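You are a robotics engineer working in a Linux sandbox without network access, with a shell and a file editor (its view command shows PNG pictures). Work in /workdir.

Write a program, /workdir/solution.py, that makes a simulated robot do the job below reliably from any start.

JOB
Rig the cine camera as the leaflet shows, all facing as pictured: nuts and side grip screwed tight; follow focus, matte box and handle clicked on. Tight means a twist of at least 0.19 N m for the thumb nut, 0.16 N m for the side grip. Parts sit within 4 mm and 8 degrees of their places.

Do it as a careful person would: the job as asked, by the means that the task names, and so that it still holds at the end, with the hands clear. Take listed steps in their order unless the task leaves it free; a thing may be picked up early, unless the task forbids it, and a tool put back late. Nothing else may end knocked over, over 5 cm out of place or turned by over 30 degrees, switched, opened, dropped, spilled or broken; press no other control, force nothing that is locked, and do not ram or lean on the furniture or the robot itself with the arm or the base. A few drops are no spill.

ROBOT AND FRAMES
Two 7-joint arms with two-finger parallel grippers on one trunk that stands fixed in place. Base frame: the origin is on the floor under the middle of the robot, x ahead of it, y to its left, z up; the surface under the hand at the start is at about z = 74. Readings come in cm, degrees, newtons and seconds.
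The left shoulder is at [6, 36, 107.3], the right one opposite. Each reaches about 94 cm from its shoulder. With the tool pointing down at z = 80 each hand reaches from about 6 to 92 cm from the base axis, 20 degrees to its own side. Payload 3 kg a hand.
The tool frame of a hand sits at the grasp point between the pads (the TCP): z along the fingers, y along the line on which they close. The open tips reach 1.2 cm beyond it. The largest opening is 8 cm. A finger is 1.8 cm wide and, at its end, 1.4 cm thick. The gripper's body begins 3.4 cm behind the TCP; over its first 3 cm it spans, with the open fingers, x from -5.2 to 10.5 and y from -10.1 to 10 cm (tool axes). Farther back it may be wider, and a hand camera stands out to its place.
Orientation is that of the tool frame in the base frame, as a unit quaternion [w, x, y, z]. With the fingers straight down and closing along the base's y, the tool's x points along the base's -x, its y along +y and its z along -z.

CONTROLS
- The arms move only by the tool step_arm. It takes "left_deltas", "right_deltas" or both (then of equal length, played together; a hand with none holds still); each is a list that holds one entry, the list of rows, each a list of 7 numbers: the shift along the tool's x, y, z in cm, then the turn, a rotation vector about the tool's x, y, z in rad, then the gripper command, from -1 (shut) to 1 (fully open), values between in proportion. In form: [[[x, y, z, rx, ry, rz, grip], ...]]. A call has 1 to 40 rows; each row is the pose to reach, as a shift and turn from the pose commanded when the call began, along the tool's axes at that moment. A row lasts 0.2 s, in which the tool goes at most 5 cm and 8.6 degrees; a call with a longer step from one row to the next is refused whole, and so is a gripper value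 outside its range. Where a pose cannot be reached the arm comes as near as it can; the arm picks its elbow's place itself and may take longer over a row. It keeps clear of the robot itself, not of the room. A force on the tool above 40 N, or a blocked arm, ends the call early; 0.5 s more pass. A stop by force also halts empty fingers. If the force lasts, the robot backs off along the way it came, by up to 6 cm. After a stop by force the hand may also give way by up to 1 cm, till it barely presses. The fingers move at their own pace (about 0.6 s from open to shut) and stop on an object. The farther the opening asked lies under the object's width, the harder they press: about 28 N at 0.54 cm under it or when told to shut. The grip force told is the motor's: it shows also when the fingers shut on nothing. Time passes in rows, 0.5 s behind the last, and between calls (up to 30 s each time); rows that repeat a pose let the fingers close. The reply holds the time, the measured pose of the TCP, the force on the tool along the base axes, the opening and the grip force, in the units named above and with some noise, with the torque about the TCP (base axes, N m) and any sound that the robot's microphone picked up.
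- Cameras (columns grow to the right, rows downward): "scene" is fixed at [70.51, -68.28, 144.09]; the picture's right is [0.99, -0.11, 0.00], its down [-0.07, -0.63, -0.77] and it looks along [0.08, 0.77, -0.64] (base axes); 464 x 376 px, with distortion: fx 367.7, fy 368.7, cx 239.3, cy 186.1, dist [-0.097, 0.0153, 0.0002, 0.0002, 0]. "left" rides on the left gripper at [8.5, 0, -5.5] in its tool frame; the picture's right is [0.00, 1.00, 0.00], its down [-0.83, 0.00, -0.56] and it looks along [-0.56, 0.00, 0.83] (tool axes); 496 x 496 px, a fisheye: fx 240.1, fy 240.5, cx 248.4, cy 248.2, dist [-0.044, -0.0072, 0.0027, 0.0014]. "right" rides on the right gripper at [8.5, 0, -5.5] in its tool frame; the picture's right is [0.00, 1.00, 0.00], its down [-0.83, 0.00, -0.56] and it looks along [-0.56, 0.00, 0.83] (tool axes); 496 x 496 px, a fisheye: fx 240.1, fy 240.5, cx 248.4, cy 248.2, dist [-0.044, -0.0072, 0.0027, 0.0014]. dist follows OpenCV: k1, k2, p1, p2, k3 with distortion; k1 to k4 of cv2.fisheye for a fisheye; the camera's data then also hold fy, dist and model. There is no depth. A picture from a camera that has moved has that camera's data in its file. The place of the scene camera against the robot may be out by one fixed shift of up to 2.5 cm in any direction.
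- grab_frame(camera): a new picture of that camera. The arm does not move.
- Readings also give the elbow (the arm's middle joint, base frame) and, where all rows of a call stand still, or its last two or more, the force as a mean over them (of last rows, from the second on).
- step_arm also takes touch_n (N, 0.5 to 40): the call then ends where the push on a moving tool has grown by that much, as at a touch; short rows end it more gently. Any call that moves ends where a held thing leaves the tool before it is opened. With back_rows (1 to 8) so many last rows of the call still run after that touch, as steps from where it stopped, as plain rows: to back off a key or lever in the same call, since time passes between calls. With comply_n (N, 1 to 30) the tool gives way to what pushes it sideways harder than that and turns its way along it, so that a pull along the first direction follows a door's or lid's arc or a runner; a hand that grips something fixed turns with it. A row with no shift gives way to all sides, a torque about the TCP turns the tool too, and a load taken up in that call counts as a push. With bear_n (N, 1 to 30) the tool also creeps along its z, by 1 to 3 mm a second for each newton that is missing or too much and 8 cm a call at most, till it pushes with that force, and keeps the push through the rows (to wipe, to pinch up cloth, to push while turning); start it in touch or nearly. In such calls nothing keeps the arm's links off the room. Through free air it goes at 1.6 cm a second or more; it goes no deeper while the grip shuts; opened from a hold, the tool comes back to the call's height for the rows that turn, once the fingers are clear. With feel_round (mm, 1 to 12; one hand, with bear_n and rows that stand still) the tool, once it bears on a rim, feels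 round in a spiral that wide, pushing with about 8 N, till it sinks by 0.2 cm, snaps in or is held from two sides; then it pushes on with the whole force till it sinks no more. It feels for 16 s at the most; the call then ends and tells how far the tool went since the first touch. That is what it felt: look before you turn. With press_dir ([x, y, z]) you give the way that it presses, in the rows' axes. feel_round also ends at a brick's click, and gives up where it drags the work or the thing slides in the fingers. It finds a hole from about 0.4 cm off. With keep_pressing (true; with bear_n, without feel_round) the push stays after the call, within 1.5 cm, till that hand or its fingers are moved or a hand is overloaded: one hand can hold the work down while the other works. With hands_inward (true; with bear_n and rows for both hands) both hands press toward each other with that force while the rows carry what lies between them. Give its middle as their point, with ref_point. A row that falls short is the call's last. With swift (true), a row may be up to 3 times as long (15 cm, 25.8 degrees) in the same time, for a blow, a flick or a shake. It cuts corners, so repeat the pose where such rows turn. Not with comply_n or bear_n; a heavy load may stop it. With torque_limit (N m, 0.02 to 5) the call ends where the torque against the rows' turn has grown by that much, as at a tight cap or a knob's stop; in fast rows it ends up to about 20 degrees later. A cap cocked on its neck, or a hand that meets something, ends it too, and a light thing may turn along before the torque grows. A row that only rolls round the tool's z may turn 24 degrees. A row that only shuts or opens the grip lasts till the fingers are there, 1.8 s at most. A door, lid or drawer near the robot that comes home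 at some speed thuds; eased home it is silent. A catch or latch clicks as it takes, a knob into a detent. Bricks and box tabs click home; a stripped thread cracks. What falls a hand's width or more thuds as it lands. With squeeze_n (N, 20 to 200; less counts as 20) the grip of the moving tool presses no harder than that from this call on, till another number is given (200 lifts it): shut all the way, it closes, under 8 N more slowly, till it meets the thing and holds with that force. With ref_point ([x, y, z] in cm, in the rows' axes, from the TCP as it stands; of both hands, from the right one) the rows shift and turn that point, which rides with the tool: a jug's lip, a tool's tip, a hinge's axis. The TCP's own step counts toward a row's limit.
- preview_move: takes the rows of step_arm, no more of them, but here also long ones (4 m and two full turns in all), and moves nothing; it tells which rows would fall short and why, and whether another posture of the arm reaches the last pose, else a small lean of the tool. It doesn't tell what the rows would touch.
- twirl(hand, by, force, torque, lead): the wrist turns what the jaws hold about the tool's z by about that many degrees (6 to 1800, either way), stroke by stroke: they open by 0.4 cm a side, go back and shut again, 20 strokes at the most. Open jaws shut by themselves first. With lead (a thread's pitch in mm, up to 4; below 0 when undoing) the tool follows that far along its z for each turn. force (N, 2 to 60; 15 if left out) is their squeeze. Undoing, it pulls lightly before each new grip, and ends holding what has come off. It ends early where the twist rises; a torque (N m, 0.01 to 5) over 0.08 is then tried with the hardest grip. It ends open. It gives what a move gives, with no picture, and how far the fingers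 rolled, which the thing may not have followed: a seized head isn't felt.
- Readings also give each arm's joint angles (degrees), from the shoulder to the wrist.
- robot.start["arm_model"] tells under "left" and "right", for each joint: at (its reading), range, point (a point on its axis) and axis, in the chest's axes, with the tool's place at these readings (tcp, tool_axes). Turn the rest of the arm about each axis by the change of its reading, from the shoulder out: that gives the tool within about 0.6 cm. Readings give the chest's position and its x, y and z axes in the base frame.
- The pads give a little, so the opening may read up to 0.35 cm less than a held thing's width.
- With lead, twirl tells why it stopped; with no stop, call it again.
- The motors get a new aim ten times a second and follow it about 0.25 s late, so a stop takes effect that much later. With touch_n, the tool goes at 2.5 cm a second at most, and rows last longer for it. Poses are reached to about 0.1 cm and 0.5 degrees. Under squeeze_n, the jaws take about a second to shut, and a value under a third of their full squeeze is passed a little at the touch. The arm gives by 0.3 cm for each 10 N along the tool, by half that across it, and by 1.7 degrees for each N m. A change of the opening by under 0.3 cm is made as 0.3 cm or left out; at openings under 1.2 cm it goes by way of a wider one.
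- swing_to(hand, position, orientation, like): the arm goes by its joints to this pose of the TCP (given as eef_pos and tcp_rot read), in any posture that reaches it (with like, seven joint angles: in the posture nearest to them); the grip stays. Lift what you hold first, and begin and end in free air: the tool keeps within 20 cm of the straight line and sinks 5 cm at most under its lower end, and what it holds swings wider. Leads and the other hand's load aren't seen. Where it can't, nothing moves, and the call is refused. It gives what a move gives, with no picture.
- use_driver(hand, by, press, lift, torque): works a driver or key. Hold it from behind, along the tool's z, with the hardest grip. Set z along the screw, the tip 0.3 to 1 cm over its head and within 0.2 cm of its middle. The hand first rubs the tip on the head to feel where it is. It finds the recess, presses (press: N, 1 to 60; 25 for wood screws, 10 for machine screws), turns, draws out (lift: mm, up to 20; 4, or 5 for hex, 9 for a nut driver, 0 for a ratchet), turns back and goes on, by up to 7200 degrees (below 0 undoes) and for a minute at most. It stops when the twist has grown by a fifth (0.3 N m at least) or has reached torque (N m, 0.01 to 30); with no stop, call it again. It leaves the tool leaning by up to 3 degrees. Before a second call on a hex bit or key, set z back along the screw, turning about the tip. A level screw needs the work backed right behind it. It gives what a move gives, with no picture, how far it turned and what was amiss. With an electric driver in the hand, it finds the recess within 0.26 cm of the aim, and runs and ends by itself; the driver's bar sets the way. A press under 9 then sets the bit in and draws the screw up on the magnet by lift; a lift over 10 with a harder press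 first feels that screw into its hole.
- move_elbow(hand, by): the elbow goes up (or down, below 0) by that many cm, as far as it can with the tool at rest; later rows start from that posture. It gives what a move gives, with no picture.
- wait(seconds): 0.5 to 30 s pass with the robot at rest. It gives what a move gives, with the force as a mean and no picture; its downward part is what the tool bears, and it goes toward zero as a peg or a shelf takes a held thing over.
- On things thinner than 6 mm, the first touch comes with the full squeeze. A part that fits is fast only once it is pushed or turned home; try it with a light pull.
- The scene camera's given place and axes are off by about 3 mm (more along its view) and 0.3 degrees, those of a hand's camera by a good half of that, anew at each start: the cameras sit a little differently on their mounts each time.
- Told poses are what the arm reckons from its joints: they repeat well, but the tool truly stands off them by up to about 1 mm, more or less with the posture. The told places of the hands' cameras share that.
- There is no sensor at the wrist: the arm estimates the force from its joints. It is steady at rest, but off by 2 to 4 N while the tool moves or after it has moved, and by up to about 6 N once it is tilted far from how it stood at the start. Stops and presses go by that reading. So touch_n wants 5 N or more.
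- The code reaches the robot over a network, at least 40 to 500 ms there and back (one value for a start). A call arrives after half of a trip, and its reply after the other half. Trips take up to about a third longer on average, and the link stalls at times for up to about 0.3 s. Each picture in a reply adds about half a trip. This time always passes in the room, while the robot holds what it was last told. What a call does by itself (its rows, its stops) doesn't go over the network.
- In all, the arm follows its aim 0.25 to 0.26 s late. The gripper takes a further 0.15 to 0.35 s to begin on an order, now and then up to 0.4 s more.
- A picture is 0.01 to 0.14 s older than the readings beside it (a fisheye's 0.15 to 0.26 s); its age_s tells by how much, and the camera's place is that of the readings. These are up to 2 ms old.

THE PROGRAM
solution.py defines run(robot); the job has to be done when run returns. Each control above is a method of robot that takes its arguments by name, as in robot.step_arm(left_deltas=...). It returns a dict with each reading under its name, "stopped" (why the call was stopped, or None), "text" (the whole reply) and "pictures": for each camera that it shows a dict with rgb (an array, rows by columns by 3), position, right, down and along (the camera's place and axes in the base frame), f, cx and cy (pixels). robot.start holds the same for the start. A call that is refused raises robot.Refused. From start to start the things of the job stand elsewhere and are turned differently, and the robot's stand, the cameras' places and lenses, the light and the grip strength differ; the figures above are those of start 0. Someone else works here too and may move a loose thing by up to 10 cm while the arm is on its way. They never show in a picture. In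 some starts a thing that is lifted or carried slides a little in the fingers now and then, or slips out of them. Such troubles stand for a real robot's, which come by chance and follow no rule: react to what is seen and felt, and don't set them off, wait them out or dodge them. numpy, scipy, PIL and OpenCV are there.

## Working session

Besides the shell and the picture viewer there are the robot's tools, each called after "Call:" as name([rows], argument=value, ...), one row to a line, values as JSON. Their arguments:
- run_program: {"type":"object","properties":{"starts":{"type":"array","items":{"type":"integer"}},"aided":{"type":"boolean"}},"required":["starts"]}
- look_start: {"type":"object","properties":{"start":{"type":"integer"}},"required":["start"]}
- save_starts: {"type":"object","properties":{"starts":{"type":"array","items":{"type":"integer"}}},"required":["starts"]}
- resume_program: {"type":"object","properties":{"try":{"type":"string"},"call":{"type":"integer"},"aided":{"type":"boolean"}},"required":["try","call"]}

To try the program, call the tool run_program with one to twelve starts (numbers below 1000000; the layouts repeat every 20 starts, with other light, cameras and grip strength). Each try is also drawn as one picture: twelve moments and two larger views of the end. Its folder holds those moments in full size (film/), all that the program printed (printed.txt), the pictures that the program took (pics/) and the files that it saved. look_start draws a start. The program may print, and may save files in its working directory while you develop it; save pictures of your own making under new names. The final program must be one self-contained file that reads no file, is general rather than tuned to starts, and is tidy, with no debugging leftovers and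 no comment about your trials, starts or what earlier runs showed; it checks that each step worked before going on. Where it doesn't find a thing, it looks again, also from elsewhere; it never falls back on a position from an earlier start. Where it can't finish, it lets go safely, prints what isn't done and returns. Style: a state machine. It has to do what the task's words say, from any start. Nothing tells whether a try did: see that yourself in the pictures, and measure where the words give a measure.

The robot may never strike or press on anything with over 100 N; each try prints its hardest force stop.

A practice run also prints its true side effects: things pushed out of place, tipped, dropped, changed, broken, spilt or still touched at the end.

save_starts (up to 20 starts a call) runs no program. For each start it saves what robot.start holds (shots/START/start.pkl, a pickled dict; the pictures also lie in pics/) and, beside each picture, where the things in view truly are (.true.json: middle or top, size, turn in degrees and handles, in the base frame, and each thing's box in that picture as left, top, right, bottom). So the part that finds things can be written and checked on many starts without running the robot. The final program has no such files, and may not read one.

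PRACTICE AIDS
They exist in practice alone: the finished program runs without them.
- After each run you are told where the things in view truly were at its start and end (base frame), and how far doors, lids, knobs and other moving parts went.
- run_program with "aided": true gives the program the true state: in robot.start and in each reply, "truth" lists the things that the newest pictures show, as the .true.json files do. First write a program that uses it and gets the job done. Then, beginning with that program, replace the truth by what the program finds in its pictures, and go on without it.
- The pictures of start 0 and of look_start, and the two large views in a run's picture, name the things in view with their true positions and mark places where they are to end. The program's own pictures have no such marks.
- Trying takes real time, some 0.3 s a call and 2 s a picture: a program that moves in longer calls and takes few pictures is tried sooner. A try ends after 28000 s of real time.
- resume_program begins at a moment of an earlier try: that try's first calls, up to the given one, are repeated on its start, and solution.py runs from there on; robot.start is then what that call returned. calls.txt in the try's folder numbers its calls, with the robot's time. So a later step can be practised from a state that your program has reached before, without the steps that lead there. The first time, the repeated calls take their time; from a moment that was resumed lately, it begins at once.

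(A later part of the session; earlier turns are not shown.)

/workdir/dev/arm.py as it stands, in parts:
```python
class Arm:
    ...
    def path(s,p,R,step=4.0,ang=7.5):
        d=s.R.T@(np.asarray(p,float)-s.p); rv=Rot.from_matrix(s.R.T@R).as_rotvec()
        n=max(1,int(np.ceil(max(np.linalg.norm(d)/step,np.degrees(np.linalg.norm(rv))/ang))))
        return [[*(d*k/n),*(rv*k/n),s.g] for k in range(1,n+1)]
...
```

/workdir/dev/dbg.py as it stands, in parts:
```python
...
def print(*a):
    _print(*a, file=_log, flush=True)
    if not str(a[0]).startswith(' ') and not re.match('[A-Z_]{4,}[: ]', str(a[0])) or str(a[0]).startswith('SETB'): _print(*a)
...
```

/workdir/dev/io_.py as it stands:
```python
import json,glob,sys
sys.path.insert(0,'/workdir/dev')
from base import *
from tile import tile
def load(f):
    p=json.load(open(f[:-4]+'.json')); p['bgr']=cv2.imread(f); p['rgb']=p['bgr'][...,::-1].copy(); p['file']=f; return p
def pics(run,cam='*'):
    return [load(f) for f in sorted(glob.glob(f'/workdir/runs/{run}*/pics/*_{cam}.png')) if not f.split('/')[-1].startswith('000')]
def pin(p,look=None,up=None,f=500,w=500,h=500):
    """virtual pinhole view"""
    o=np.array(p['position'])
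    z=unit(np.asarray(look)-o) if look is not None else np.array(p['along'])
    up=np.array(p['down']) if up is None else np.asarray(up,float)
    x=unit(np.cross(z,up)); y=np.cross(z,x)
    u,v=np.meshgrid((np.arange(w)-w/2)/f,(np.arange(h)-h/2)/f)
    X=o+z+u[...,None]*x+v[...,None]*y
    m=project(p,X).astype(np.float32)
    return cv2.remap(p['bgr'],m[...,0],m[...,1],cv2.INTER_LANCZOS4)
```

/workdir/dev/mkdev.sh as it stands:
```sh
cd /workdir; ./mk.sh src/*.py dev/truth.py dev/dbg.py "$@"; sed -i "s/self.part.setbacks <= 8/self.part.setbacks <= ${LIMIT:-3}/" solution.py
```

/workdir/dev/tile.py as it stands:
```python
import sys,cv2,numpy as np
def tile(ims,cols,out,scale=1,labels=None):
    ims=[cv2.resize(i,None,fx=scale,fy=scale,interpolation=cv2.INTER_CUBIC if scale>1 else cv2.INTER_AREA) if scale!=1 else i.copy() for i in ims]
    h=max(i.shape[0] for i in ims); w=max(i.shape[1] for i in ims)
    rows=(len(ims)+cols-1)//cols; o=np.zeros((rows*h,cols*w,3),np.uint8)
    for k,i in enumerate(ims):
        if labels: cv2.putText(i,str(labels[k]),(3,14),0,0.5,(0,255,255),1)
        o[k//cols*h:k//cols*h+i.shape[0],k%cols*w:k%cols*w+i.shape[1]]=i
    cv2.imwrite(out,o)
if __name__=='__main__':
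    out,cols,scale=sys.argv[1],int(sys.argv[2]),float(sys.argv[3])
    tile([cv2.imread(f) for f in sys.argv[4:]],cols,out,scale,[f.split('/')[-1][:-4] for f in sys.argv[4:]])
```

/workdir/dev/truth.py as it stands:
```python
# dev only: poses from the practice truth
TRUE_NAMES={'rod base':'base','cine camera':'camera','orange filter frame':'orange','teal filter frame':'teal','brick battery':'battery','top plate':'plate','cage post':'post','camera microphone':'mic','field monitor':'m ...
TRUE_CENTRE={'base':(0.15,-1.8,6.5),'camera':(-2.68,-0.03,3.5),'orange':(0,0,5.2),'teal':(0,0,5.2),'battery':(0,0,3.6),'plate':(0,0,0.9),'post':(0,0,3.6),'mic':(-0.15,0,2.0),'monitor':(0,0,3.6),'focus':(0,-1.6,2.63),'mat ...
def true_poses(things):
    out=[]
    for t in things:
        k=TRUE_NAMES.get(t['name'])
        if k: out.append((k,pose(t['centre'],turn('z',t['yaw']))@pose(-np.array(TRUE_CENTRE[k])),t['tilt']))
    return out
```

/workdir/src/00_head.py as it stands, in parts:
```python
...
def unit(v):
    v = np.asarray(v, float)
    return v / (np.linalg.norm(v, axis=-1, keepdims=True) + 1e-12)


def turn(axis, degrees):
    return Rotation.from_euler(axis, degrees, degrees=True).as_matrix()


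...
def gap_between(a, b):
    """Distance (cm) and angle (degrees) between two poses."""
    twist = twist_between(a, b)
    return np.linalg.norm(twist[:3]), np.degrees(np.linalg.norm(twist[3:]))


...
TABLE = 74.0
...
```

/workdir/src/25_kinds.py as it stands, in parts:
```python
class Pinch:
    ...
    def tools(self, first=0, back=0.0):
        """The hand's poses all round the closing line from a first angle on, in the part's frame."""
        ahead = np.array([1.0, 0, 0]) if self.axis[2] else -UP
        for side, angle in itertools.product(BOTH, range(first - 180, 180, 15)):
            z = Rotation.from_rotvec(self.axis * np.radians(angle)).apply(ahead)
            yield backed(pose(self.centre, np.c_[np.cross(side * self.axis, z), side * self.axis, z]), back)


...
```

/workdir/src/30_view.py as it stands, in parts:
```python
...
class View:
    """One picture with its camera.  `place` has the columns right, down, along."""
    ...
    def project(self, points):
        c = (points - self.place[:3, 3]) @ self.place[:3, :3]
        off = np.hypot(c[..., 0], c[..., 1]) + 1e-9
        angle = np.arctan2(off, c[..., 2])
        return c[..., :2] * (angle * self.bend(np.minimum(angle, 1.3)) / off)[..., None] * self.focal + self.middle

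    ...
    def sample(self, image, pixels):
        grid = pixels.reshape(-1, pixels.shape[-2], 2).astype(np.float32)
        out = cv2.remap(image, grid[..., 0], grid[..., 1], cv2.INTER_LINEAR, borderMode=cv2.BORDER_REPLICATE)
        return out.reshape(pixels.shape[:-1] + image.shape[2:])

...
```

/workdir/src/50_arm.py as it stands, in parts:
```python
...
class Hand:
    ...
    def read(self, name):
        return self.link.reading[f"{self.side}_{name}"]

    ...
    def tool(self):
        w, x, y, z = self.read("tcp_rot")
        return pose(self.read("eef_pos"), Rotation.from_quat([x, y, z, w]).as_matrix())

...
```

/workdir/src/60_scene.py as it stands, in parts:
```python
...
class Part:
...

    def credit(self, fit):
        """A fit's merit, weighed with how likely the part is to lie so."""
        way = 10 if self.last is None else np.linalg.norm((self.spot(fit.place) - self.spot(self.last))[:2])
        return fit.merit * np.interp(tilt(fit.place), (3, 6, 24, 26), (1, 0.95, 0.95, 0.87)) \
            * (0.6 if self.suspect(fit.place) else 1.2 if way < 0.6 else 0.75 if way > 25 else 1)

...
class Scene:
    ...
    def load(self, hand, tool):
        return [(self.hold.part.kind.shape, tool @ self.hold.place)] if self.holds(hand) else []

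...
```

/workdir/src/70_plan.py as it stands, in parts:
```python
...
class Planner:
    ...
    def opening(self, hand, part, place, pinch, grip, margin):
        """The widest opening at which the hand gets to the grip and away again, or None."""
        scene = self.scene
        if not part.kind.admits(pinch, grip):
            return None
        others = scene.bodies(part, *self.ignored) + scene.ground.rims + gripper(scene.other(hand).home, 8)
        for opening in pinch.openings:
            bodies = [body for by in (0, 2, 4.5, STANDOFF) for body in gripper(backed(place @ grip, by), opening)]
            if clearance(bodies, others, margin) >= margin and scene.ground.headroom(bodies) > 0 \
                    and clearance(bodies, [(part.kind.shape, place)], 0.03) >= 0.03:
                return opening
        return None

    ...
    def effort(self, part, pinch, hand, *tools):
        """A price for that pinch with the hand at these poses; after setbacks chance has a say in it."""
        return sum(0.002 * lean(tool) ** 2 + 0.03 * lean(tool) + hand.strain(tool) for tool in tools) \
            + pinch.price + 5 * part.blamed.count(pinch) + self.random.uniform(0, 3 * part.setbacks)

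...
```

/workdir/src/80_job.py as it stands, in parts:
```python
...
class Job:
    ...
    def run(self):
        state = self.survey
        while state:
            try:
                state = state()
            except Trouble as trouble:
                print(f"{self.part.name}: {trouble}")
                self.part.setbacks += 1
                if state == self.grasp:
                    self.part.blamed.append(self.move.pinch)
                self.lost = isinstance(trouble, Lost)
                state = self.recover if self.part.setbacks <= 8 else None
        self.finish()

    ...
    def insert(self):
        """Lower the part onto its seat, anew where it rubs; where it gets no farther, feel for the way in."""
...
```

```bash
cd /workdir && cat > dev/leaf.py <<'EOF'
from lib import *
import glob,json
def rect(run,names):
    best=None
    for f in names:
        d=json.load(open(f)); d['rgb']=cv2.imread(f[:-5]+'.png')[...,::-1]; v=View(d); yield v
def flat(v,x0,y0,w=44,h=26,res=16):
    ys,ss=np.meshgrid(np.linspace(y0+w/2,y0-w/2,w*res),np.linspace(h-1,-1,h*res))
    P=np.stack([x0+ss*np.cos(np.radians(60)),ys,TABLE+ss*np.sin(np.radians(60))],-1)
    return v.sample(v.rgb,v.project(P))
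runs=[f'runs/030_start{n}' for n in range(40,50)]+[f'runs/043_start{n}' for n in range(50,60)]
out=[]
for r in runs:
    fs=sorted(glob.glob(r+'/pics/*_right.json'))[1:]+sorted(glob.glob(r+'/pics/*_left.json'))[1:]
    c=np.array([92,-5,84.]); sc=[]
    for f in fs:
        d=json.load(open(f)); e=c-np.array(d['position']); sc.append((np.linalg.norm(e)*(2-unit(e)@d['along'])**3,f))
    f=min(sc)[1]; v=next(rect(r,[f])); out.append(np.clip(flat(v,86,-5,56,30,6),0,255).astype(np.uint8)[...,::-1].copy())
tile(out,4,'v/a.png',1,[r[-2:] for r in runs])
EOF
cd dev && cd .. && PYTHONPATH=dev python3 dev/leaf.py
```

```text
Traceback (most recent call last):
  File "/workdir/dev/leaf.py", line 1, in <module>
    from lib import *
  File "/workdir/dev/lib.py", line 3, in <module>
    import io_, views
  File "/workdir/dev/io_.py", line 3, in <module>
    from base import *
  File "/workdir/dev/base.py", line 1, in <module>
    import numpy as np, cv2, pickle
ModuleNotFoundError: No module named 'cv2'
```

View /workdir/v/a.png

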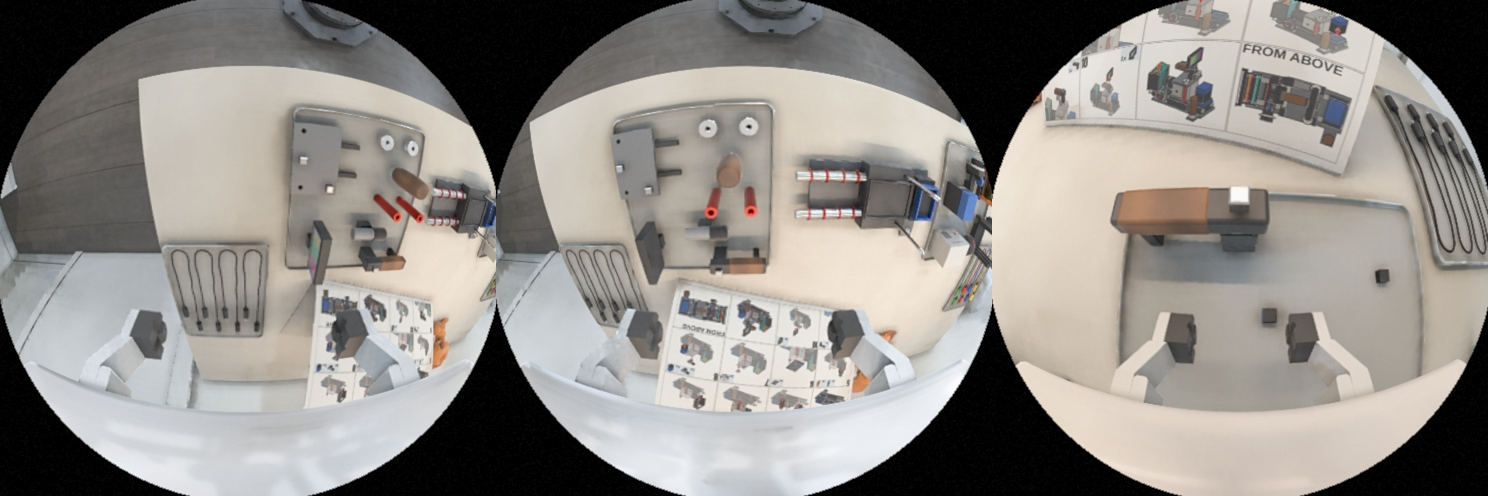

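```bash
cd /workdir && python3 dev/leaf.py && echo ok
```

```text
ok
```

View /workdir/v/a.png

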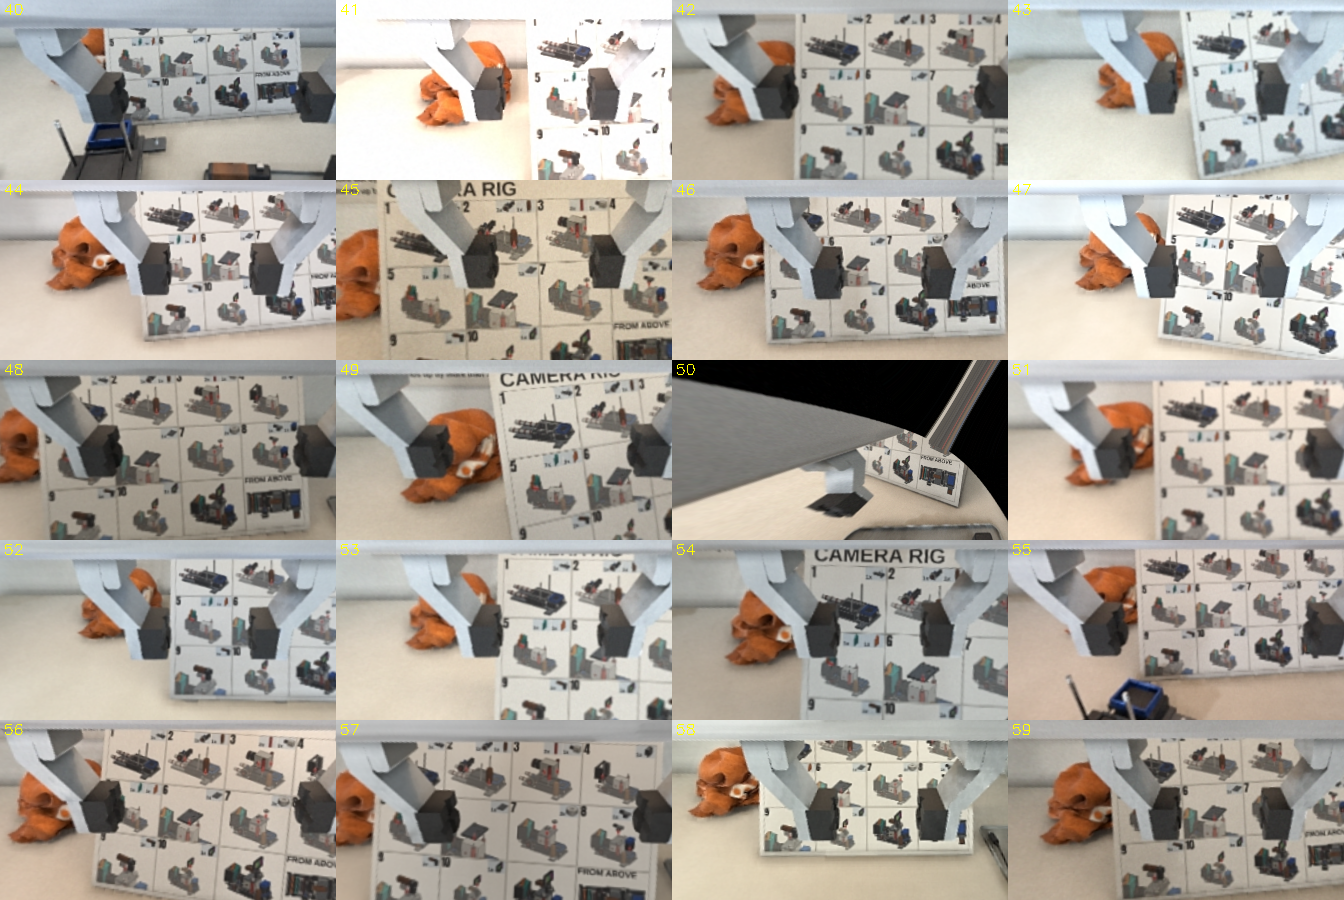

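Call:
run_program(starts=[60,61,62,63,64,65,66,67,68,69])

```text
start 60: the program ran to its end; ended at 1108 s after 544 calls; force stops 0; side effects: none; picture: runs/044_start60/film.png
truly, at the start (base frame, cm): rod base middle [80.5, 2.4, 80.5], turned 7.0 degrees; cine camera middle [78.4, 31.8, 77.9], turned -100.0 degrees; orange filter frame middle [65.3, 39.4, 79.6], turned -90.0 degrees; teal filter frame middle [65.3, 43.9, 79.6], turned -90.0 degrees; brick battery middle [69.4, 27.1, 78.0], turned -90.0 degrees; top plate middle [65.1, -27.3, 76.1], turned -93.0 degrees; cage post middle [71.8, -13.6, 78.0], turned -93.0 degrees; cage post middle [71.5, -18.6, 78.0], turned -93.0 degrees; camera microphone middle [77.0, -20.4, 76.4], turned -93.0 degrees; field monitor middle [79.0, -29.9, 78.0], turned -93.0 degrees; follow focus middle [66.3, 32.9, 77.0], turned -90.0 degrees; matte box middle [59.0, 50.3, 79.3], turned -98.0 degrees; thumb nut middle [61.8, -13.2, 75.1], turned 87.0 degrees; thumb nut middle [61.5, -18.6, 75.1], turned 87.0 degrees; side grip middle [66.7, -15.9, 78.8], turned 87.0 degrees; top handle middle [82.7, -16.1, 77.4], turned -93.0 degrees
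truly, at the end (base frame, cm): rod base middle [61.6, 6.9, 80.5], turned -80.0 degrees; cine camera middle [63.3, 7.6, 81.5], turned -80.0 degrees; orange filter frame middle [61.6, 17.8, 83.8], turned -80.0 degrees; teal filter frame middle [61.9, 16.1, 83.8], turned -80.0 degrees; brick battery middle [65.1, -3.2, 81.6], turned -81.0 degrees; top plate middle [63.9, 4.6, 86.1], turned -80.0 degrees; cage post middle [68.3, 3.3, 81.6], turned -59.0 degrees; cage post middle [60.0, 1.9, 81.6], turned -83.0 degrees; camera microphone middle [67.4, 7.9, 88.0], turned -80.0 degrees; field monitor middle [64.2, 2.5, 94.6], turned -79.0 degrees; follow focus middle [61.0, 11.8, 78.6], turned -80.0 degrees; matte box middle [61.6, 17.8, 81.3], turned -80.0 degrees; thumb nut middle [60.0, 1.9, 86.7], turned 7.0 degrees; thumb nut middle [68.3, 3.3, 86.7], turned 95.0 degrees; side grip middle [57.8, -4.7, 79.4], turned 97.0 degrees; top handle middle [63.7, 5.5, 89.0], turned -80.0 degrees
The camera is rigged.

start 61: the program ran to its end; ended at 1169 s after 578 calls; force stops 0; side effects: none; picture: runs/044_start61/film.png
truly, at the start (base frame, cm): rod base middle [53.7, -9.6, 80.5], turned -27.0 degrees; cine camera middle [65.0, 16.2, 77.9], turned -91.0 degrees; orange filter frame middle [49.6, 24.5, 79.6], turned -91.0 degrees; teal filter frame middle [49.7, 29.0, 79.6], turned -91.0 degrees; brick battery middle [53.5, 12.2, 78.0], turned -91.0 degrees; top plate middle [51.3, -49.7, 76.0], turned -169.0 degrees; cage post middle [57.6, -29.2, 78.0], turned -92.0 degrees; cage post middle [57.4, -34.2, 78.0], turned -92.0 degrees; camera microphone middle [62.8, -35.9, 76.4], turned -92.0 degrees; field monitor middle [65.1,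 -45.4, 78.0], turned -92.0 degrees; follow focus middle [50.5, 18.0, 77.0], turned -91.0 degrees; matte box middle [63.1, 28.7, 79.7], turned -91.0 degrees; thumb nut middle [47.6, -28.9, 75.1], turned 88.0 degrees; thumb nut middle [47.4, -34.4, 75.1], turned 88.0 degrees; side grip middle [52.5, -31.5, 78.8], turned 88.0 degrees; top handle middle [68.5, -31.5, 77.4], turned -92.0 degrees
truly, at the end (base frame, cm): rod base middle [51.8, -7.5, 80.5], turned -90.0 degrees; cine camera middle [53.7, -7.1, 81.5], turned -90.0 degrees; orange filter frame middle [53.8, 3.3, 83.8], turned -90.0 degrees; teal filter frame middle [53.8, 1.5, 83.8], turned -90.0 degrees; brick battery middle [53.6, -18.0, 81.6], turned -90.0 degrees; top plate middle [53.7, -10.1, 86.1], turned -90.0 degrees; cage post middle [57.8, -12.2, 81.6], turned -66.0 degrees; cage post middle [49.4, -12.1, 81.6], turned -92.0 degrees; camera microphone middle [57.7, -7.5, 88.0], turned -90.0 degrees; field monitor middle [53.7, -12.2, 94.6], turned -90.0 degrees; follow focus middle [52.2, -2.5, 78.6], turned -90.0 degrees; matte box middle [53.7, 3.3, 81.3], turned -90.0 degrees; thumb nut middle [57.8, -12.2, 86.7], turned 85.0 degrees; thumb nut middle [49.4, -12.1, 86.7], turned 59.0 degrees; side grip middle [46.1, -18.2, 79.4], turned 88.0 degrees; top handle middle [53.7, -9.3, 89.0], turned -90.0 degrees
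follow focus: it slipped out of the fingers
follow focus: it is no longer where it was seen
The camera is rigged.

start 62: the program ran to its end; ended at 1028 s after 503 calls; force stops 0; side effects: none; picture: runs/044_start62/film.png
truly, at the start (base frame, cm): rod base middle [66.5, -3.5, 80.5], turned 159.0 degrees; cine camera middle [65.5, 26.3, 77.9], turned -90.0 degrees; orange filter frame middle [50.0, 34.5, 79.6], turned -90.0 degrees; teal filter frame middle [50.0, 39.0, 79.6], turned -90.0 degrees; brick battery middle [54.0, 22.2, 78.0], turned -90.0 degrees; top plate middle [52.4, -35.9, 76.1], turned -89.0 degrees; cage post middle [58.2, -21.8, 78.0], turned -89.0 degrees; cage post middle [58.3, -26.8, 78.0], turned -89.0 degrees; camera microphone middle [63.8, -28.3, 76.4], turned -89.0 degrees; field monitor middle [66.4, -37.7, 78.0], turned -89.0 degrees; follow focus middle [50.9, 28.0, 77.0], turned -90.0 degrees; matte box middle [67.8, 38.8, 79.7], turned -70.0 degrees; thumb nut middle [48.2, -22.0, 75.1], turned 91.0 degrees; thumb nut middle [48.3, -27.5, 75.1], turned 91.0 degrees; side grip middle [53.2, -24.4, 78.8], turned 91.0 degrees; top handle middle [69.2, -23.7, 77.4], turned -89.0 degrees
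truly, at the end (base frame, cm): rod base middle [52.6, -1.3, 80.5], turned -91.0 degrees; cine camera middle [54.4, -0.9, 81.5], turned -91.0 degrees; orange filter frame middle [54.5, 9.5, 83.8], turned -90.0 degrees; teal filter frame middle [54.5, 7.7, 83.8], turned -90.0 degrees; brick battery middle [54.3, -11.8, 81.6], turned -91.0 degrees; top plate middle [54.4, -3.9, 86.1], turned -91.0 degrees; cage post middle [58.5, -6.0, 81.6], turned -63.0 degrees; cage post middle [50.2, -5.9, 81.6], turned -90.0 degrees; camera microphone middle [58.5, -1.3, 88.0], turned -91.0 degrees; field monitor middle [54.3, -6.0, 94.6], turned -89.0 degrees; follow focus middle [52.9, 3.6, 78.6], turned -90.0 degrees; matte box middle [54.5, 9.4, 81.3], turned -90.0 degrees; thumb nut middle [58.6, -6.0, 86.7], turned 111.0 degrees; thumb nut middle [50.2, -5.9, 86.7], turned 52.0 degrees; side grip middle [46.8, -12.0, 79.4], turned 90.0 degrees; top handle middle [54.3, -3.0, 89.0], turned -90.0 degrees
The camera is rigged.

start 63: the program ran to its end; ended at 1027 s after 528 calls; force stops 0; side effects: none; picture: runs/044_start63/film.png
truly, at the start (base frame, cm): rod base middle [66.5, -15.8, 80.5], turned -165.0 degrees; cine camera middle [70.5, 16.3, 77.9], turned -90.0 degrees; orange filter frame middle [55.0, 24.5, 79.6], turned -90.0 degrees; teal filter frame middle [55.0, 29.0, 79.6], turned -90.0 degrees; brick battery middle [59.0, 12.2, 78.0], turned -90.0 degrees; top plate middle [58.0, -52.5, 76.0], turned 87.0 degrees; cage post middle [63.4, -31.7, 78.0], turned -90.0 degrees; cage post middle [63.4, -36.7, 78.0], turned -90.0 degrees; camera microphone middle [68.9, -38.3, 76.4], turned -90.0 degrees; field monitor middle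 [71.4, -47.7, 78.0], turned -90.0 degrees; follow focus middle [55.9, 18.0, 77.0], turned -90.0 degrees; matte box middle [68.5, 28.8, 79.7], turned -90.0 degrees; thumb nut middle [53.4, -31.7, 75.1], turned 90.0 degrees; thumb nut middle [53.4, -37.2, 75.1], turned 90.0 degrees; side grip middle [58.4, -34.2, 78.8], turned 90.0 degrees; top handle middle [74.4, -33.8, 77.4], turned -90.0 degrees
truly, at the end (base frame, cm): rod base middle [53.8, -7.5, 80.5], turned -90.0 degrees; cine camera middle [55.6, -7.1, 81.5], turned -90.0 degrees; orange filter frame middle [55.6, 3.3, 83.8], turned -90.0 degrees; teal filter frame middle [55.6, 1.5, 83.8], turned -90.0 degrees; brick battery middle [55.6, -18.0, 81.6], turned -91.0 degrees; top plate middle [55.6, -10.1, 86.1], turned -90.0 degrees; cage post middle [59.8, -12.2, 81.6], turned -62.0 degrees; cage post middle [51.4, -12.2, 81.6], turned -90.0 degrees; camera microphone middle [59.6, -7.6, 88.0], turned -89.0 degrees; field monitor middle [55.6, -12.2, 94.6], turned -90.0 degrees; follow focus middle [54.1, -2.6, 78.6], turned -90.0 degrees; matte box middle [55.6, 3.2, 81.3], turned -90.0 degrees; thumb nut middle [59.8, -12.2, 86.7], turned 151.0 degrees; thumb nut middle [51.4, -12.2, 86.7], turned 59.0 degrees; side grip middle [48.1, -18.3, 79.4], turned 90.0 degrees; top handle middle [55.6, -9.3, 89.0], turned -90.0 degrees
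The camera is rigged.

start 64: the program ran to its end; ended at 1055 s after 499 calls; force stops 0; side effects: none; picture: runs/044_start64/film.png
truly, at the start (base frame, cm): rod base middle [58.0, -3.5, 80.5], turned 10.0 degrees; cine camera middle [71.8, 25.3, 77.9], turned 86.0 degrees; orange filter frame middle [54.4, 32.8, 79.6], turned -85.0 degrees; teal filter frame middle [54.0, 37.2, 79.6], turned -85.0 degrees; brick battery middle [59.4, 20.8, 78.0], turned -85.0 degrees; top plate middle [52.0, -36.4, 76.0], turned 124.0 degrees; cage post middle [62.6, -18.7, 78.0], turned -87.0 degrees; cage post middle [62.9, -23.7, 78.0], turned -87.0 degrees; camera microphone middle [68.4, -25.1, 76.4], turned -87.0 degrees; field monitor middle [71.4, -34.3, 78.0], turned -87.0 degrees; follow focus middle [55.9, 26.4, 77.0], turned -85.0 degrees; matte box middle [67.5, 38.2, 79.7], turned -85.0 degrees; thumb nut middle [52.6, -19.2, 75.1], turned 93.0 degrees; thumb nut middle [52.9, -24.7, 75.1], turned 93.0 degrees; side grip middle [57.7, -21.5, 78.8], turned 93.0 degrees; top handle middle [73.7, -20.2, 77.4], turned -87.0 degrees
truly, at the end (base frame, cm): rod base middle [56.7, 1.7, 80.5], turned -90.0 degrees; cine camera middle [58.6, 2.1, 81.5], turned -90.0 degrees; orange filter frame middle [58.6, 12.5, 83.8], turned -91.0 degrees; teal filter frame middle [58.6, 10.7, 83.8], turned -90.0 degrees; brick battery middle [58.5, -8.8, 81.6], turned -91.0 degrees; top plate middle [58.5, -1.0, 86.1], turned -90.0 degrees; cage post middle [62.7, -3.0, 81.6], turned -60.0 degrees; cage post middle [54.3, -3.0, 81.6], turned -88.0 degrees; camera microphone middle [62.5, 1.6, 88.0], turned -90.0 degrees; field monitor middle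 [58.5, -3.0, 94.6], turned -90.0 degrees; follow focus middle [57.0, 6.6, 78.6], turned -90.0 degrees; matte box middle [58.6, 12.4, 81.3], turned -91.0 degrees; thumb nut middle [54.3, -3.0, 86.7], turned 80.0 degrees; thumb nut middle [62.7, -3.0, 86.7], turned 80.0 degrees; side grip middle [51.0, -9.0, 79.4], turned 93.0 degrees; top handle middle [58.5, -0.1, 89.0], turned -90.0 degrees
The camera is rigged.

start 65: the program ran to its end; ended at 987 s after 500 calls; force stops 0; side effects: none; picture: runs/044_start65/film.png
truly, at the start (base frame, cm): rod base middle [60.4, 4.1, 80.5], turned 59.0 degrees; cine camera middle [59.9, 29.6, 77.9], turned 89.0 degrees; orange filter frame middle [45.0, 39.5, 79.6], turned -90.0 degrees; teal filter frame middle [45.0, 44.0, 79.6], turned -90.0 degrees; brick battery middle [49.0, 27.2, 78.0], turned -90.0 degrees; top plate middle [42.1, -36.5, 76.0], turned -105.0 degrees; cage post middle [51.5, -17.0, 78.0], turned -90.0 degrees; cage post middle [51.5, -22.0, 78.0], turned -90.0 degrees; camera microphone middle [57.0, -23.6, 76.4], turned -90.0 degrees; field monitor middle [59.5, -33.0, 78.0], turned -90.0 degrees; follow focus middle [45.9, 33.0, 77.0], turned -90.0 degrees; matte box middle [58.5, 43.8, 79.7], turned -90.0 degrees; thumb nut middle [41.5, -17.0, 75.1], turned 90.0 degrees; thumb nut middle [41.5, -22.5, 75.1], turned 90.0 degrees; side grip middle [46.5, -19.5, 78.8], turned 90.0 degrees; top handle middle [62.5, -19.0, 77.4], turned -90.0 degrees
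truly, at the end (base frame, cm): rod base middle [52.6, 3.5, 80.5], turned -91.0 degrees; cine camera middle [54.4, 4.0, 81.5], turned -91.0 degrees; orange filter frame middle [54.6, 14.4, 83.8], turned -91.0 degrees; teal filter frame middle [54.5, 12.6, 83.8], turned -91.0 degrees; brick battery middle [54.2, -6.9, 81.6], turned -92.0 degrees; top plate middle [54.4, 1.0, 86.1], turned -91.0 degrees; cage post middle [58.5, -1.2, 81.6], turned -63.0 degrees; cage post middle [50.1, -1.0, 81.6], turned -91.0 degrees; camera microphone middle [58.5, 3.5, 88.0], turned -91.0 degrees; field monitor middle [54.3, -1.1, 94.6], turned -90.0 degrees; follow focus middle [52.9, 8.5, 78.6], turned -91.0 degrees; matte box middle [54.6, 14.3, 81.3], turned -91.0 degrees; thumb nut middle [50.1, -1.1, 86.7], turned 49.0 degrees; thumb nut middle [58.5, -1.2, 86.7], turned 80.0 degrees; side grip middle [46.7, -7.1, 79.4], turned 89.0 degrees; top handle middle [54.4, 1.8, 89.0], turned -90.0 degrees
The camera is rigged.

start 66: the program ran to its end; ended at 1187 s after 510 calls; force stops 0; side effects: none; picture: runs/044_start66/film.png
truly, at the start (base frame, cm): rod base middle [60.6, 3.8, 80.5], turned 26.0 degrees; cine camera middle [70.5, 31.3, 77.9], turned -90.0 degrees; orange filter frame middle [55.0, 39.5, 79.6], turned -90.0 degrees; teal filter frame middle [55.0, 44.0, 79.6], turned -90.0 degrees; brick battery middle [59.0, 27.2, 78.0], turned -90.0 degrees; top plate middle [57.5, -31.5, 76.1], turned -144.0 degrees; cage post middle [63.6, -15.6, 78.0], turned -94.0 degrees; cage post middle [63.2, -20.6, 78.0], turned -94.0 degrees; camera microphone middle [68.6, -22.6, 76.4], turned -94.0 degrees; field monitor middle [70.5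, -32.1, 78.0], turned -94.0 degrees; follow focus middle [55.9, 33.0, 77.0], turned -90.0 degrees; matte box middle [68.5, 43.8, 79.7], turned -90.0 degrees; thumb nut middle [53.6, -15.0, 75.1], turned 86.0 degrees; thumb nut middle [53.2, -20.5, 75.1], turned 86.0 degrees; side grip middle [58.4, -17.8, 78.8], turned 86.0 degrees; top handle middle [74.4, -18.4, 77.4], turned -94.0 degrees
truly, at the end (base frame, cm): rod base middle [53.9, 5.2, 80.5], turned -90.0 degrees; cine camera middle [55.7, 5.7, 81.5], turned -91.0 degrees; orange filter frame middle [55.8, 16.1, 83.8], turned -91.0 degrees; teal filter frame middle [55.8, 14.3, 83.8], turned -91.0 degrees; brick battery middle [55.7, -5.2, 81.6], turned -91.0 degrees; top plate middle [55.7, 2.6, 86.1], turned -91.0 degrees; cage post middle [51.5, 0.6, 81.6], turned -95.0 degrees; cage post middle [59.9, 0.5, 81.6], turned -67.0 degrees; camera microphone middle [59.7, 5.2, 88.0], turned -90.0 degrees; field monitor middle [55.7, 0.5, 94.6], turned -90.0 degrees; follow focus middle [54.3, 10.2, 78.6], turned -90.0 degrees; matte box middle [55.9, 16.0, 81.3], turned -91.0 degrees; thumb nut middle [59.9, 0.5, 86.7], turned 86.0 degrees; thumb nut middle [51.5, 0.6, 86.7], turned 56.0 degrees; side grip middle [48.2, -5.5, 79.4], turned 82.0 degrees; top handle middle [55.7, 3.5, 89.0], turned -90.0 degrees
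The camera is rigged.

start 67: the program ran to its end; ended at 1017 s after 518 calls; force stops 0; side effects: none; picture: runs/044_start67/film.png
truly, at the start (base frame, cm): rod base middle [65.5, -6.5, 80.5], turned -50.0 degrees; cine camera middle [71.0, 21.1, 77.9], turned -87.0 degrees; orange filter frame middle [55.0, 28.5, 79.6], turned -87.0 degrees; teal filter frame middle [54.8, 33.0, 79.6], turned -87.0 degrees; brick battery middle [59.7, 16.4, 78.0], turned -87.0 degrees; top plate middle [55.3, -43.3, 76.1], turned 165.0 degrees; cage post middle [61.5, -27.0, 78.0], turned -90.0 degrees; cage post middle [61.5, -32.0, 78.0], turned -90.0 degrees; camera microphone middle [67.0, -33.6, 76.4], turned -90.0 degrees; field monitor middle [69.5, -43.0, 78.0], turned -90.0 degrees; follow focus middle [56.3, 22.0, 77.0], turned -87.0 degrees; matte box middle [68.3, 33.5, 79.7], turned -87.0 degrees; thumb nut middle [51.5, -27.0, 75.1], turned 90.0 degrees; thumb nut middle [51.5, -32.5, 75.1], turned 90.0 degrees; side grip middle [56.5, -29.5, 78.8], turned 90.0 degrees; top handle middle [72.5, -29.0, 77.4], turned -90.0 degrees
truly, at the end (base frame, cm): rod base middle [53.8, -5.4, 80.5], turned -91.0 degrees; cine camera middle [55.7, -5.1, 81.5], turned -91.0 degrees; orange filter frame middle [55.8, 5.4, 83.8], turned -91.0 degrees; teal filter frame middle [55.8, 3.6, 83.8], turned -90.0 degrees; brick battery middle [55.5, -15.9, 81.6], turned -91.0 degrees; top plate middle [55.6, -8.0, 86.1], turned -91.0 degrees; cage post middle [51.4, -10.0, 81.6], turned -90.0 degrees; cage post middle [59.8, -10.2, 81.6], turned -61.0 degrees; camera microphone middle [59.7, -5.5, 88.0], turned -90.0 degrees; field monitor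 middle [55.6, -10.1, 94.6], turned -91.0 degrees; follow focus middle [54.2, -0.5, 78.6], turned -91.0 degrees; matte box middle [55.8, 5.3, 81.3], turned -91.0 degrees; thumb nut middle [59.8, -10.2, 86.7], turned 120.0 degrees; thumb nut middle [51.4, -10.1, 86.7], turned 59.0 degrees; side grip middle [48.1, -16.1, 79.4], turned 90.0 degrees; top handle middle [55.7, -7.2, 89.0], turned -91.0 degrees
The camera is rigged.

start 68: the program ran to its end; ended at 1566 s after 688 calls; force stops 0; side effects: none; picture: runs/044_start68/film.png
truly, at the start (base frame, cm): rod base middle [62.1, 12.7, 80.5], turned 9.0 degrees; cine camera middle [66.3, 39.0, 77.9], turned 166.0 degrees; orange filter frame middle [50.0, 44.5, 79.6], turned -90.0 degrees; teal filter frame middle [50.0, 49.0, 79.6], turned -90.0 degrees; brick battery middle [54.0, 32.2, 78.0], turned -90.0 degrees; top plate middle [51.1, -32.9, 75.8], turned 6.0 degrees; cage post middle [57.2, -10.7, 78.0], turned -85.0 degrees; cage post middle [57.7, -15.7, 78.0], turned -85.0 degrees; camera microphone middle [63.3, -16.8, 76.4], turned -85.0 degrees; field monitor middle [66.7, -25.9, 78.0], turned -85.0 degrees; follow focus middle [50.9, 38.0, 77.0], turned -90.0 degrees; matte box middle [63.5, 48.8, 79.7], turned -90.0 degrees; thumb nut middle [47.3, -11.6, 75.1], turned 95.0 degrees; thumb nut middle [47.8, -17.1, 75.1], turned 95.0 degrees; side grip middle [52.5, -13.7, 78.8], turned 95.0 degrees; top handle middle [68.4, -11.7, 77.4], turned -85.0 degrees
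truly, at the end (base frame, cm): rod base middle [51.0, 10.0, 80.5], turned -91.0 degrees; cine camera middle [52.8, 10.4, 81.5], turned -90.0 degrees; orange filter frame middle [53.0, 20.8, 83.8], turned -90.0 degrees; teal filter frame middle [52.9, 19.1, 83.8], turned -90.0 degrees; brick battery middle [52.7, -0.4, 81.6], turned -91.0 degrees; top plate middle [52.8, 7.4, 86.1], turned -91.0 degrees; cage post middle [57.0, 5.4, 81.6], turned 126.0 degrees; cage post middle [48.5, 5.4, 81.6], turned -99.0 degrees; camera microphone middle [56.8, 10.0, 88.0], turned -91.0 degrees; field monitor middle [52.7, 5.4, 94.6], turned -90.0 degrees; follow focus middle [51.3, 15.0, 78.6], turned -91.0 degrees; matte box middle [52.9, 20.8, 81.3], turned -90.0 degrees; thumb nut middle [57.0, 5.3, 86.7], turned 85.0 degrees; thumb nut middle [48.6, 5.4, 86.7], turned 55.0 degrees; side grip middle [45.2, -0.6, 79.4], turned 95.0 degrees; top handle middle [52.7, 8.3, 89.0], turned -90.0 degrees
cage post: it slipped out of the fingers
cage post: the fingers met something on the way to it
cage post: the fingers met something on the way to it
cage post: the fingers met something on the way to it
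The camera is rigged.

start 69: the program ran to its end; ended at 1252 s after 600 calls; force stops 0; side effects: none; picture: runs/044_start69/film.png
truly, at the start (base frame, cm): rod base middle [59.7, -8.8, 80.5], turned 101.0 degrees; cine camera middle [60.5, 16.3, 77.9], turned -90.0 degrees; orange filter frame middle [45.0, 24.5, 79.6], turned -90.0 degrees; teal filter frame middle [45.0, 29.0, 79.6], turned -90.0 degrees; brick battery middle [49.0, 12.2, 78.0], turned -90.0 degrees; top plate middle [49.6, -46.7, 76.1], turned -72.0 degrees; cage post middle [52.0, -31.0, 78.0], turned -85.0 degrees; cage post middle [52.5, -35.9, 78.0], turned -85.0 degrees; camera microphone middle [58.1, -37.1, 76.4], turned -85.0 degrees; field monitor middle [61.4, -46.2, 78.0], turned -85.0 degrees; follow focus middle [43.2, 36.0, 75.5], turned 73.0 degrees; matte box middle [58.5, 28.8, 79.7], turned -90.0 degrees; thumb nut middle [42.1, -31.8, 75.1], turned 95.0 degrees; thumb nut middle [42.5, -37.3, 75.1], turned 95.0 degrees; side grip middle [47.3, -33.9, 78.8], turned 95.0 degrees; top handle middle [63.2, -32.0, 77.4], turned -85.0 degrees
truly, at the end (base frame, cm): rod base middle [51.0, -7.4, 80.5], turned -90.0 degrees; cine camera middle [52.9, -7.0, 81.5], turned -91.0 degrees; orange filter frame middle [52.9, 3.4, 83.8], turned -91.0 degrees; teal filter frame middle [52.9, 1.6, 83.8], turned -91.0 degrees; brick battery middle [52.7, -17.9, 81.6], turned -91.0 degrees; top plate middle [52.8, -10.1, 86.1], turned -90.0 degrees; cage post middle [48.5, -12.1, 81.6], turned -85.0 degrees; cage post middle [57.0, -12.2, 81.6], turned -57.0 degrees; camera microphone middle [56.8, -7.5, 88.0], turned -90.0 degrees; field monitor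 middle [52.7, -12.2, 94.6], turned -89.0 degrees; follow focus middle [51.3, -2.5, 78.6], turned -91.0 degrees; matte box middle [52.9, 3.3, 81.3], turned -91.0 degrees; thumb nut middle [57.0, -12.1, 86.7], turned 96.0 degrees; thumb nut middle [48.6, -12.1, 86.7], turned 64.0 degrees; side grip middle [45.2, -18.1, 79.4], turned 95.0 degrees; top handle middle [52.7, -9.2, 89.0], turned -89.0 degrees
follow focus: it slipped out of the fingers
The camera is rigged.
```

```bash
cd /workdir; cat > dev/ls.py <<'EOF'
import sys,glob,json,numpy as np
r=sys.argv[1]; a,b=map(int,sys.argv[2:4])
T={int(l.split()[0]):l.split()[1] for l in open(f'runs/{r}/calls.txt') if l[0].isdigit()}
for f in sorted(glob.glob(f'runs/{r}/pics/*.json')):
    n=int(f.split('/')[-1][:3])
    if a<=n<=b: d=json.load(open(f)); print(f.split('/')[-1][:-5],T.get(n),np.round(d['position']).astype(int),np.round(d['along'],1),end=' | ')
EOF
python3 dev/ls.py 044_start68 130 340
```

```text
175_right 400.3 [44 -9 95] [ 0.1  0.6 -0.8] | 178_right 418.1 [ 49 -11  93] [ 0.6  0.  -0.8] | 189_left 442.8 [ 42  38 109] [ 0.6  0.  -0.8] | 192_left 449.3 [ 60  38 109] [ 0.6  0.  -0.8] | 194_left 453.4 [ 59  12 108] [ 0.6  0.  -0.8] | 196_left 456.2 [ 41  12 108] [ 0.6 -0.  -0.8] | 199_right 462.8 [ 42 -38 108] [ 0.6  0.  -0.8] | 202_right 466.4 [ 60 -38 108] [ 0.6  0.  -0.8] | 204_right 476.1 [ 60 -12 108] [ 0.6  0.  -0.8] | 206_right 480.0 [ 42 -12 108] [ 0.6  0.  -0.8] | 208_right 485.1 [ 53   1 104] [ 0.2 -0.5 -0.8] | 210_right 491.7 [ 50 -20 104] [ 0.4  0.4 -0.8] | 213_right 497.5 [ 68 -17 104] [-0.5  0.3 -0.8] | 217_right 504.6 [ 57 -28  90] [ 0.   0.4 -0.9] | 224_left 518.1 [ 42  38 109] [ 0.6  0.  -0.8] | 226_left 521.3 [ 60  38 109] [ 0.6  0.  -0.8] | 228_left 527.3 [ 59  12 108] [ 0.6  0.  -0.8] | 231_left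 534.3 [ 41  12 108] [ 0.6  0.  -0.8] | 234_right 541.2 [ 42 -38 108] [ 0.6 -0.  -0.8] | 236_right 548.1 [ 60 -38 108] [ 0.6 -0.  -0.8] | 238_right 551.4 [ 60 -12 108] [ 0.6 -0.  -0.8] | 240_right 555.0 [ 42 -12 108] [ 0.6 -0.  -0.8] | 245_right 564.8 [ 56 -28  90] [ 0.   0.3 -0.9] | 251_left 575.0 [ 42  38 109] [ 0.6  0.  -0.8] | 253_left 580.9 [ 60  38 109] [ 0.6  0.  -0.8] | 255_left 587.2 [ 60  12 109] [ 0.6 -0.  -0.8] | 258_left 593.2 [ 42  12 108] [ 0.6 -0.  -0.8] | 261_right 600.6 [ 42 -38 108] [ 0.6 -0.  -0.8] | 263_right 605.3 [ 60 -38 108] [ 0.6 -0.  -0.8] | 265_right 610.8 [ 60 -12 108] [ 0.6 -0.  -0.8] | 267_right 614.5 [ 42 -12 108] [ 0.6 -0.  -0.8] | 272_right 623.0 [ 57 -28  89] [ 0.   0.5 -0.9] | 278_left 636.6 [ 42  38 109] [ 0.6  0.  -0.8] | 280_left 642.4 [ 60  38 109] [ 0.6  0.  -0.8] | 282_left 645.9 [ 59  12 109] [ 0.6  0.  -0.8] | 284_left 648.0 [ 42  12 109] [ 0.6  0.  -0.8] | 288_right 656.3 [ 42 -38 108] [ 0.6  0.  -0.8] | 290_right 661.7 [ 60 -38 108] [ 0.6  0.  -0.8] | 292_right 669.8 [ 60 -12 108] [ 0.6  0.  -0.8] | 294_right 673.0 [ 42 -12 108] [ 0.6 -0.  -0.8] | 298_right 683.5 [ 56 -28  88] [ 0.1  0.6 -0.8] | 306_right 702.4 [ 58 -56  86] [ 0.1  0.6 -0.8] | 311_right 715.0 [ 58 -56  88] [ 0.1  0.6 -0.8] | 315_right 724.4 [ 57 -64  82] [ 0.1  0.9 -0.4] | 322_right 739.0 [ 59 -47  95] [-0.  -0.4 -0.9] | 327_right 752.1 [ 59 -42  93] [-0.  -0.4 -0.9] | 331_right 760.9 [ 51 -53  93] [ 0.5  0.3 -0.8] | 338_right 776.0 [ 40   5 102] [ 0.6 -0.  -0.8] | 340_right 779.5 [40  6 99] [ 0.6 -0.  -0.8] | 
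```

```bash
cd /workdir && python3 - <<'EOF'
import cv2,sys
sys.path.insert(0,'dev')
from tile import tile
P='runs/044_start68/pics/'
ns=['217_right','245_right','298_right']
tile([cv2.imread(P+n+'.png')[100:400,100:400] for n in ns],3,'v/a.png',1.4,ns)
EOF
```

```text
(no output)
```

View /workdir/v/a.png

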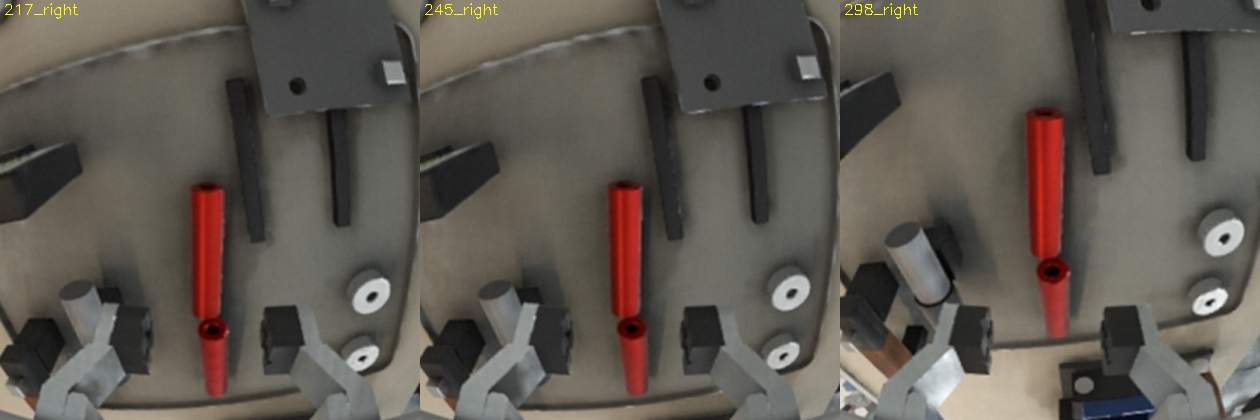

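```bash
cd /workdir && python3 - <<'EOF'
def sub(p,a,b):
    s=open(p).read(); assert s.count(a)==1,(p,a,s.count(a)); open(p,'w').write(s.replace(a,b))
sub('src/60_scene.py','''    def credit(self, fit):''','''    def blame(self, tool):
        """A price for closing the fingers about where, and as, a grasp has failed before."""
        return sum(max(0, 10 - 4 * gap_between(tool, failed)[0]) * abs(tool[:3, 1] @ failed[:3, 1])
                   for failed in self.blamed)

    def credit(self, fit):''')
sub('src/70_plan.py','''"""A price for that pinch with the hand at these poses; after setbacks chance has a say in it."""''','''"""A price for that pinch, taken at the first of these poses; after setbacks chance has a say in it."""''')
sub('src/70_plan.py','5 * part.blamed.count(pinch)','part.blame(tools[0])')
sub('src/70_plan.py','''        """The widest opening at which the hand gets to the grip and away again, or None."""''','''        """The widest opening at which the hand gets to the grip and away again, or None.

        After failed grasps the narrower ones get their turn.
        """''')
sub('src/70_plan.py','for opening in pinch.openings:','for opening in pinch.openings[len(part.blamed) % len(pinch.openings):]:')
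sub('src/80_job.py','self.part.blamed.append(self.move.pinch)','self.part.blamed.append(self.move.hand.tool)')
sub('src/80_job.py','self.part.setbacks <= 8','self.part.setbacks <= 12')
EOF
sed -i 's/setbacks <= 8/setbacks <= 12/' dev/mkdev.sh; cat dev/drop.py; grep -n "blamed" src/*.py dev/dbg.py
```

```text
# ---- dev only: let two parts fall on the way
_along = Job.go_along
def along(self, hand, legs):
    if 'drops' not in DBG:
        rng = np.random.default_rng(int(abs(sum(self.link.robot.start['left_joint angles'])) * 10 + self.link.robot.start['pictures']['left']['f'] * 10))
        DBG['drops'] = {int(i): rng.uniform(0.15, 0.8) for i in rng.choice(DROPS, 2, replace=False)}
        print('drops', {self.scene.parts[i].name: round(s, 2) for i, s in DBG['drops'].items()})
    i = self.scene.parts.index(self.part)
    if legs and self.scene.holds(hand) and i in DBG['drops']:
        share = DBG['drops'].pop(i); across = legs[0]
        hand.play(across[:max(1, int(share * len(across)))])
        asked = hand.asked
        hand.open_to(0 if self.move.pinch.inside else 8); hand.open_to(asked)
        print('dropped', self.part.name, np.round(hand.tool[:3, 3], 1))
        self.check_hold()
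    return _along(self, hand, legs)
Job.go_along = along
DROPS = [2, 3, 4, 7, 8, 10, 11, 12, 14, 15]
src/60_scene.py:22:        self.doubted, self.blamed = [], []
src/60_scene.py:47:                   for failed in self.blamed)
src/70_plan.py:49:        for opening in pinch.openings[len(part.blamed) % len(pinch.openings):]:
src/80_job.py:28:                    self.part.blamed.append(self.move.hand.tool)
```

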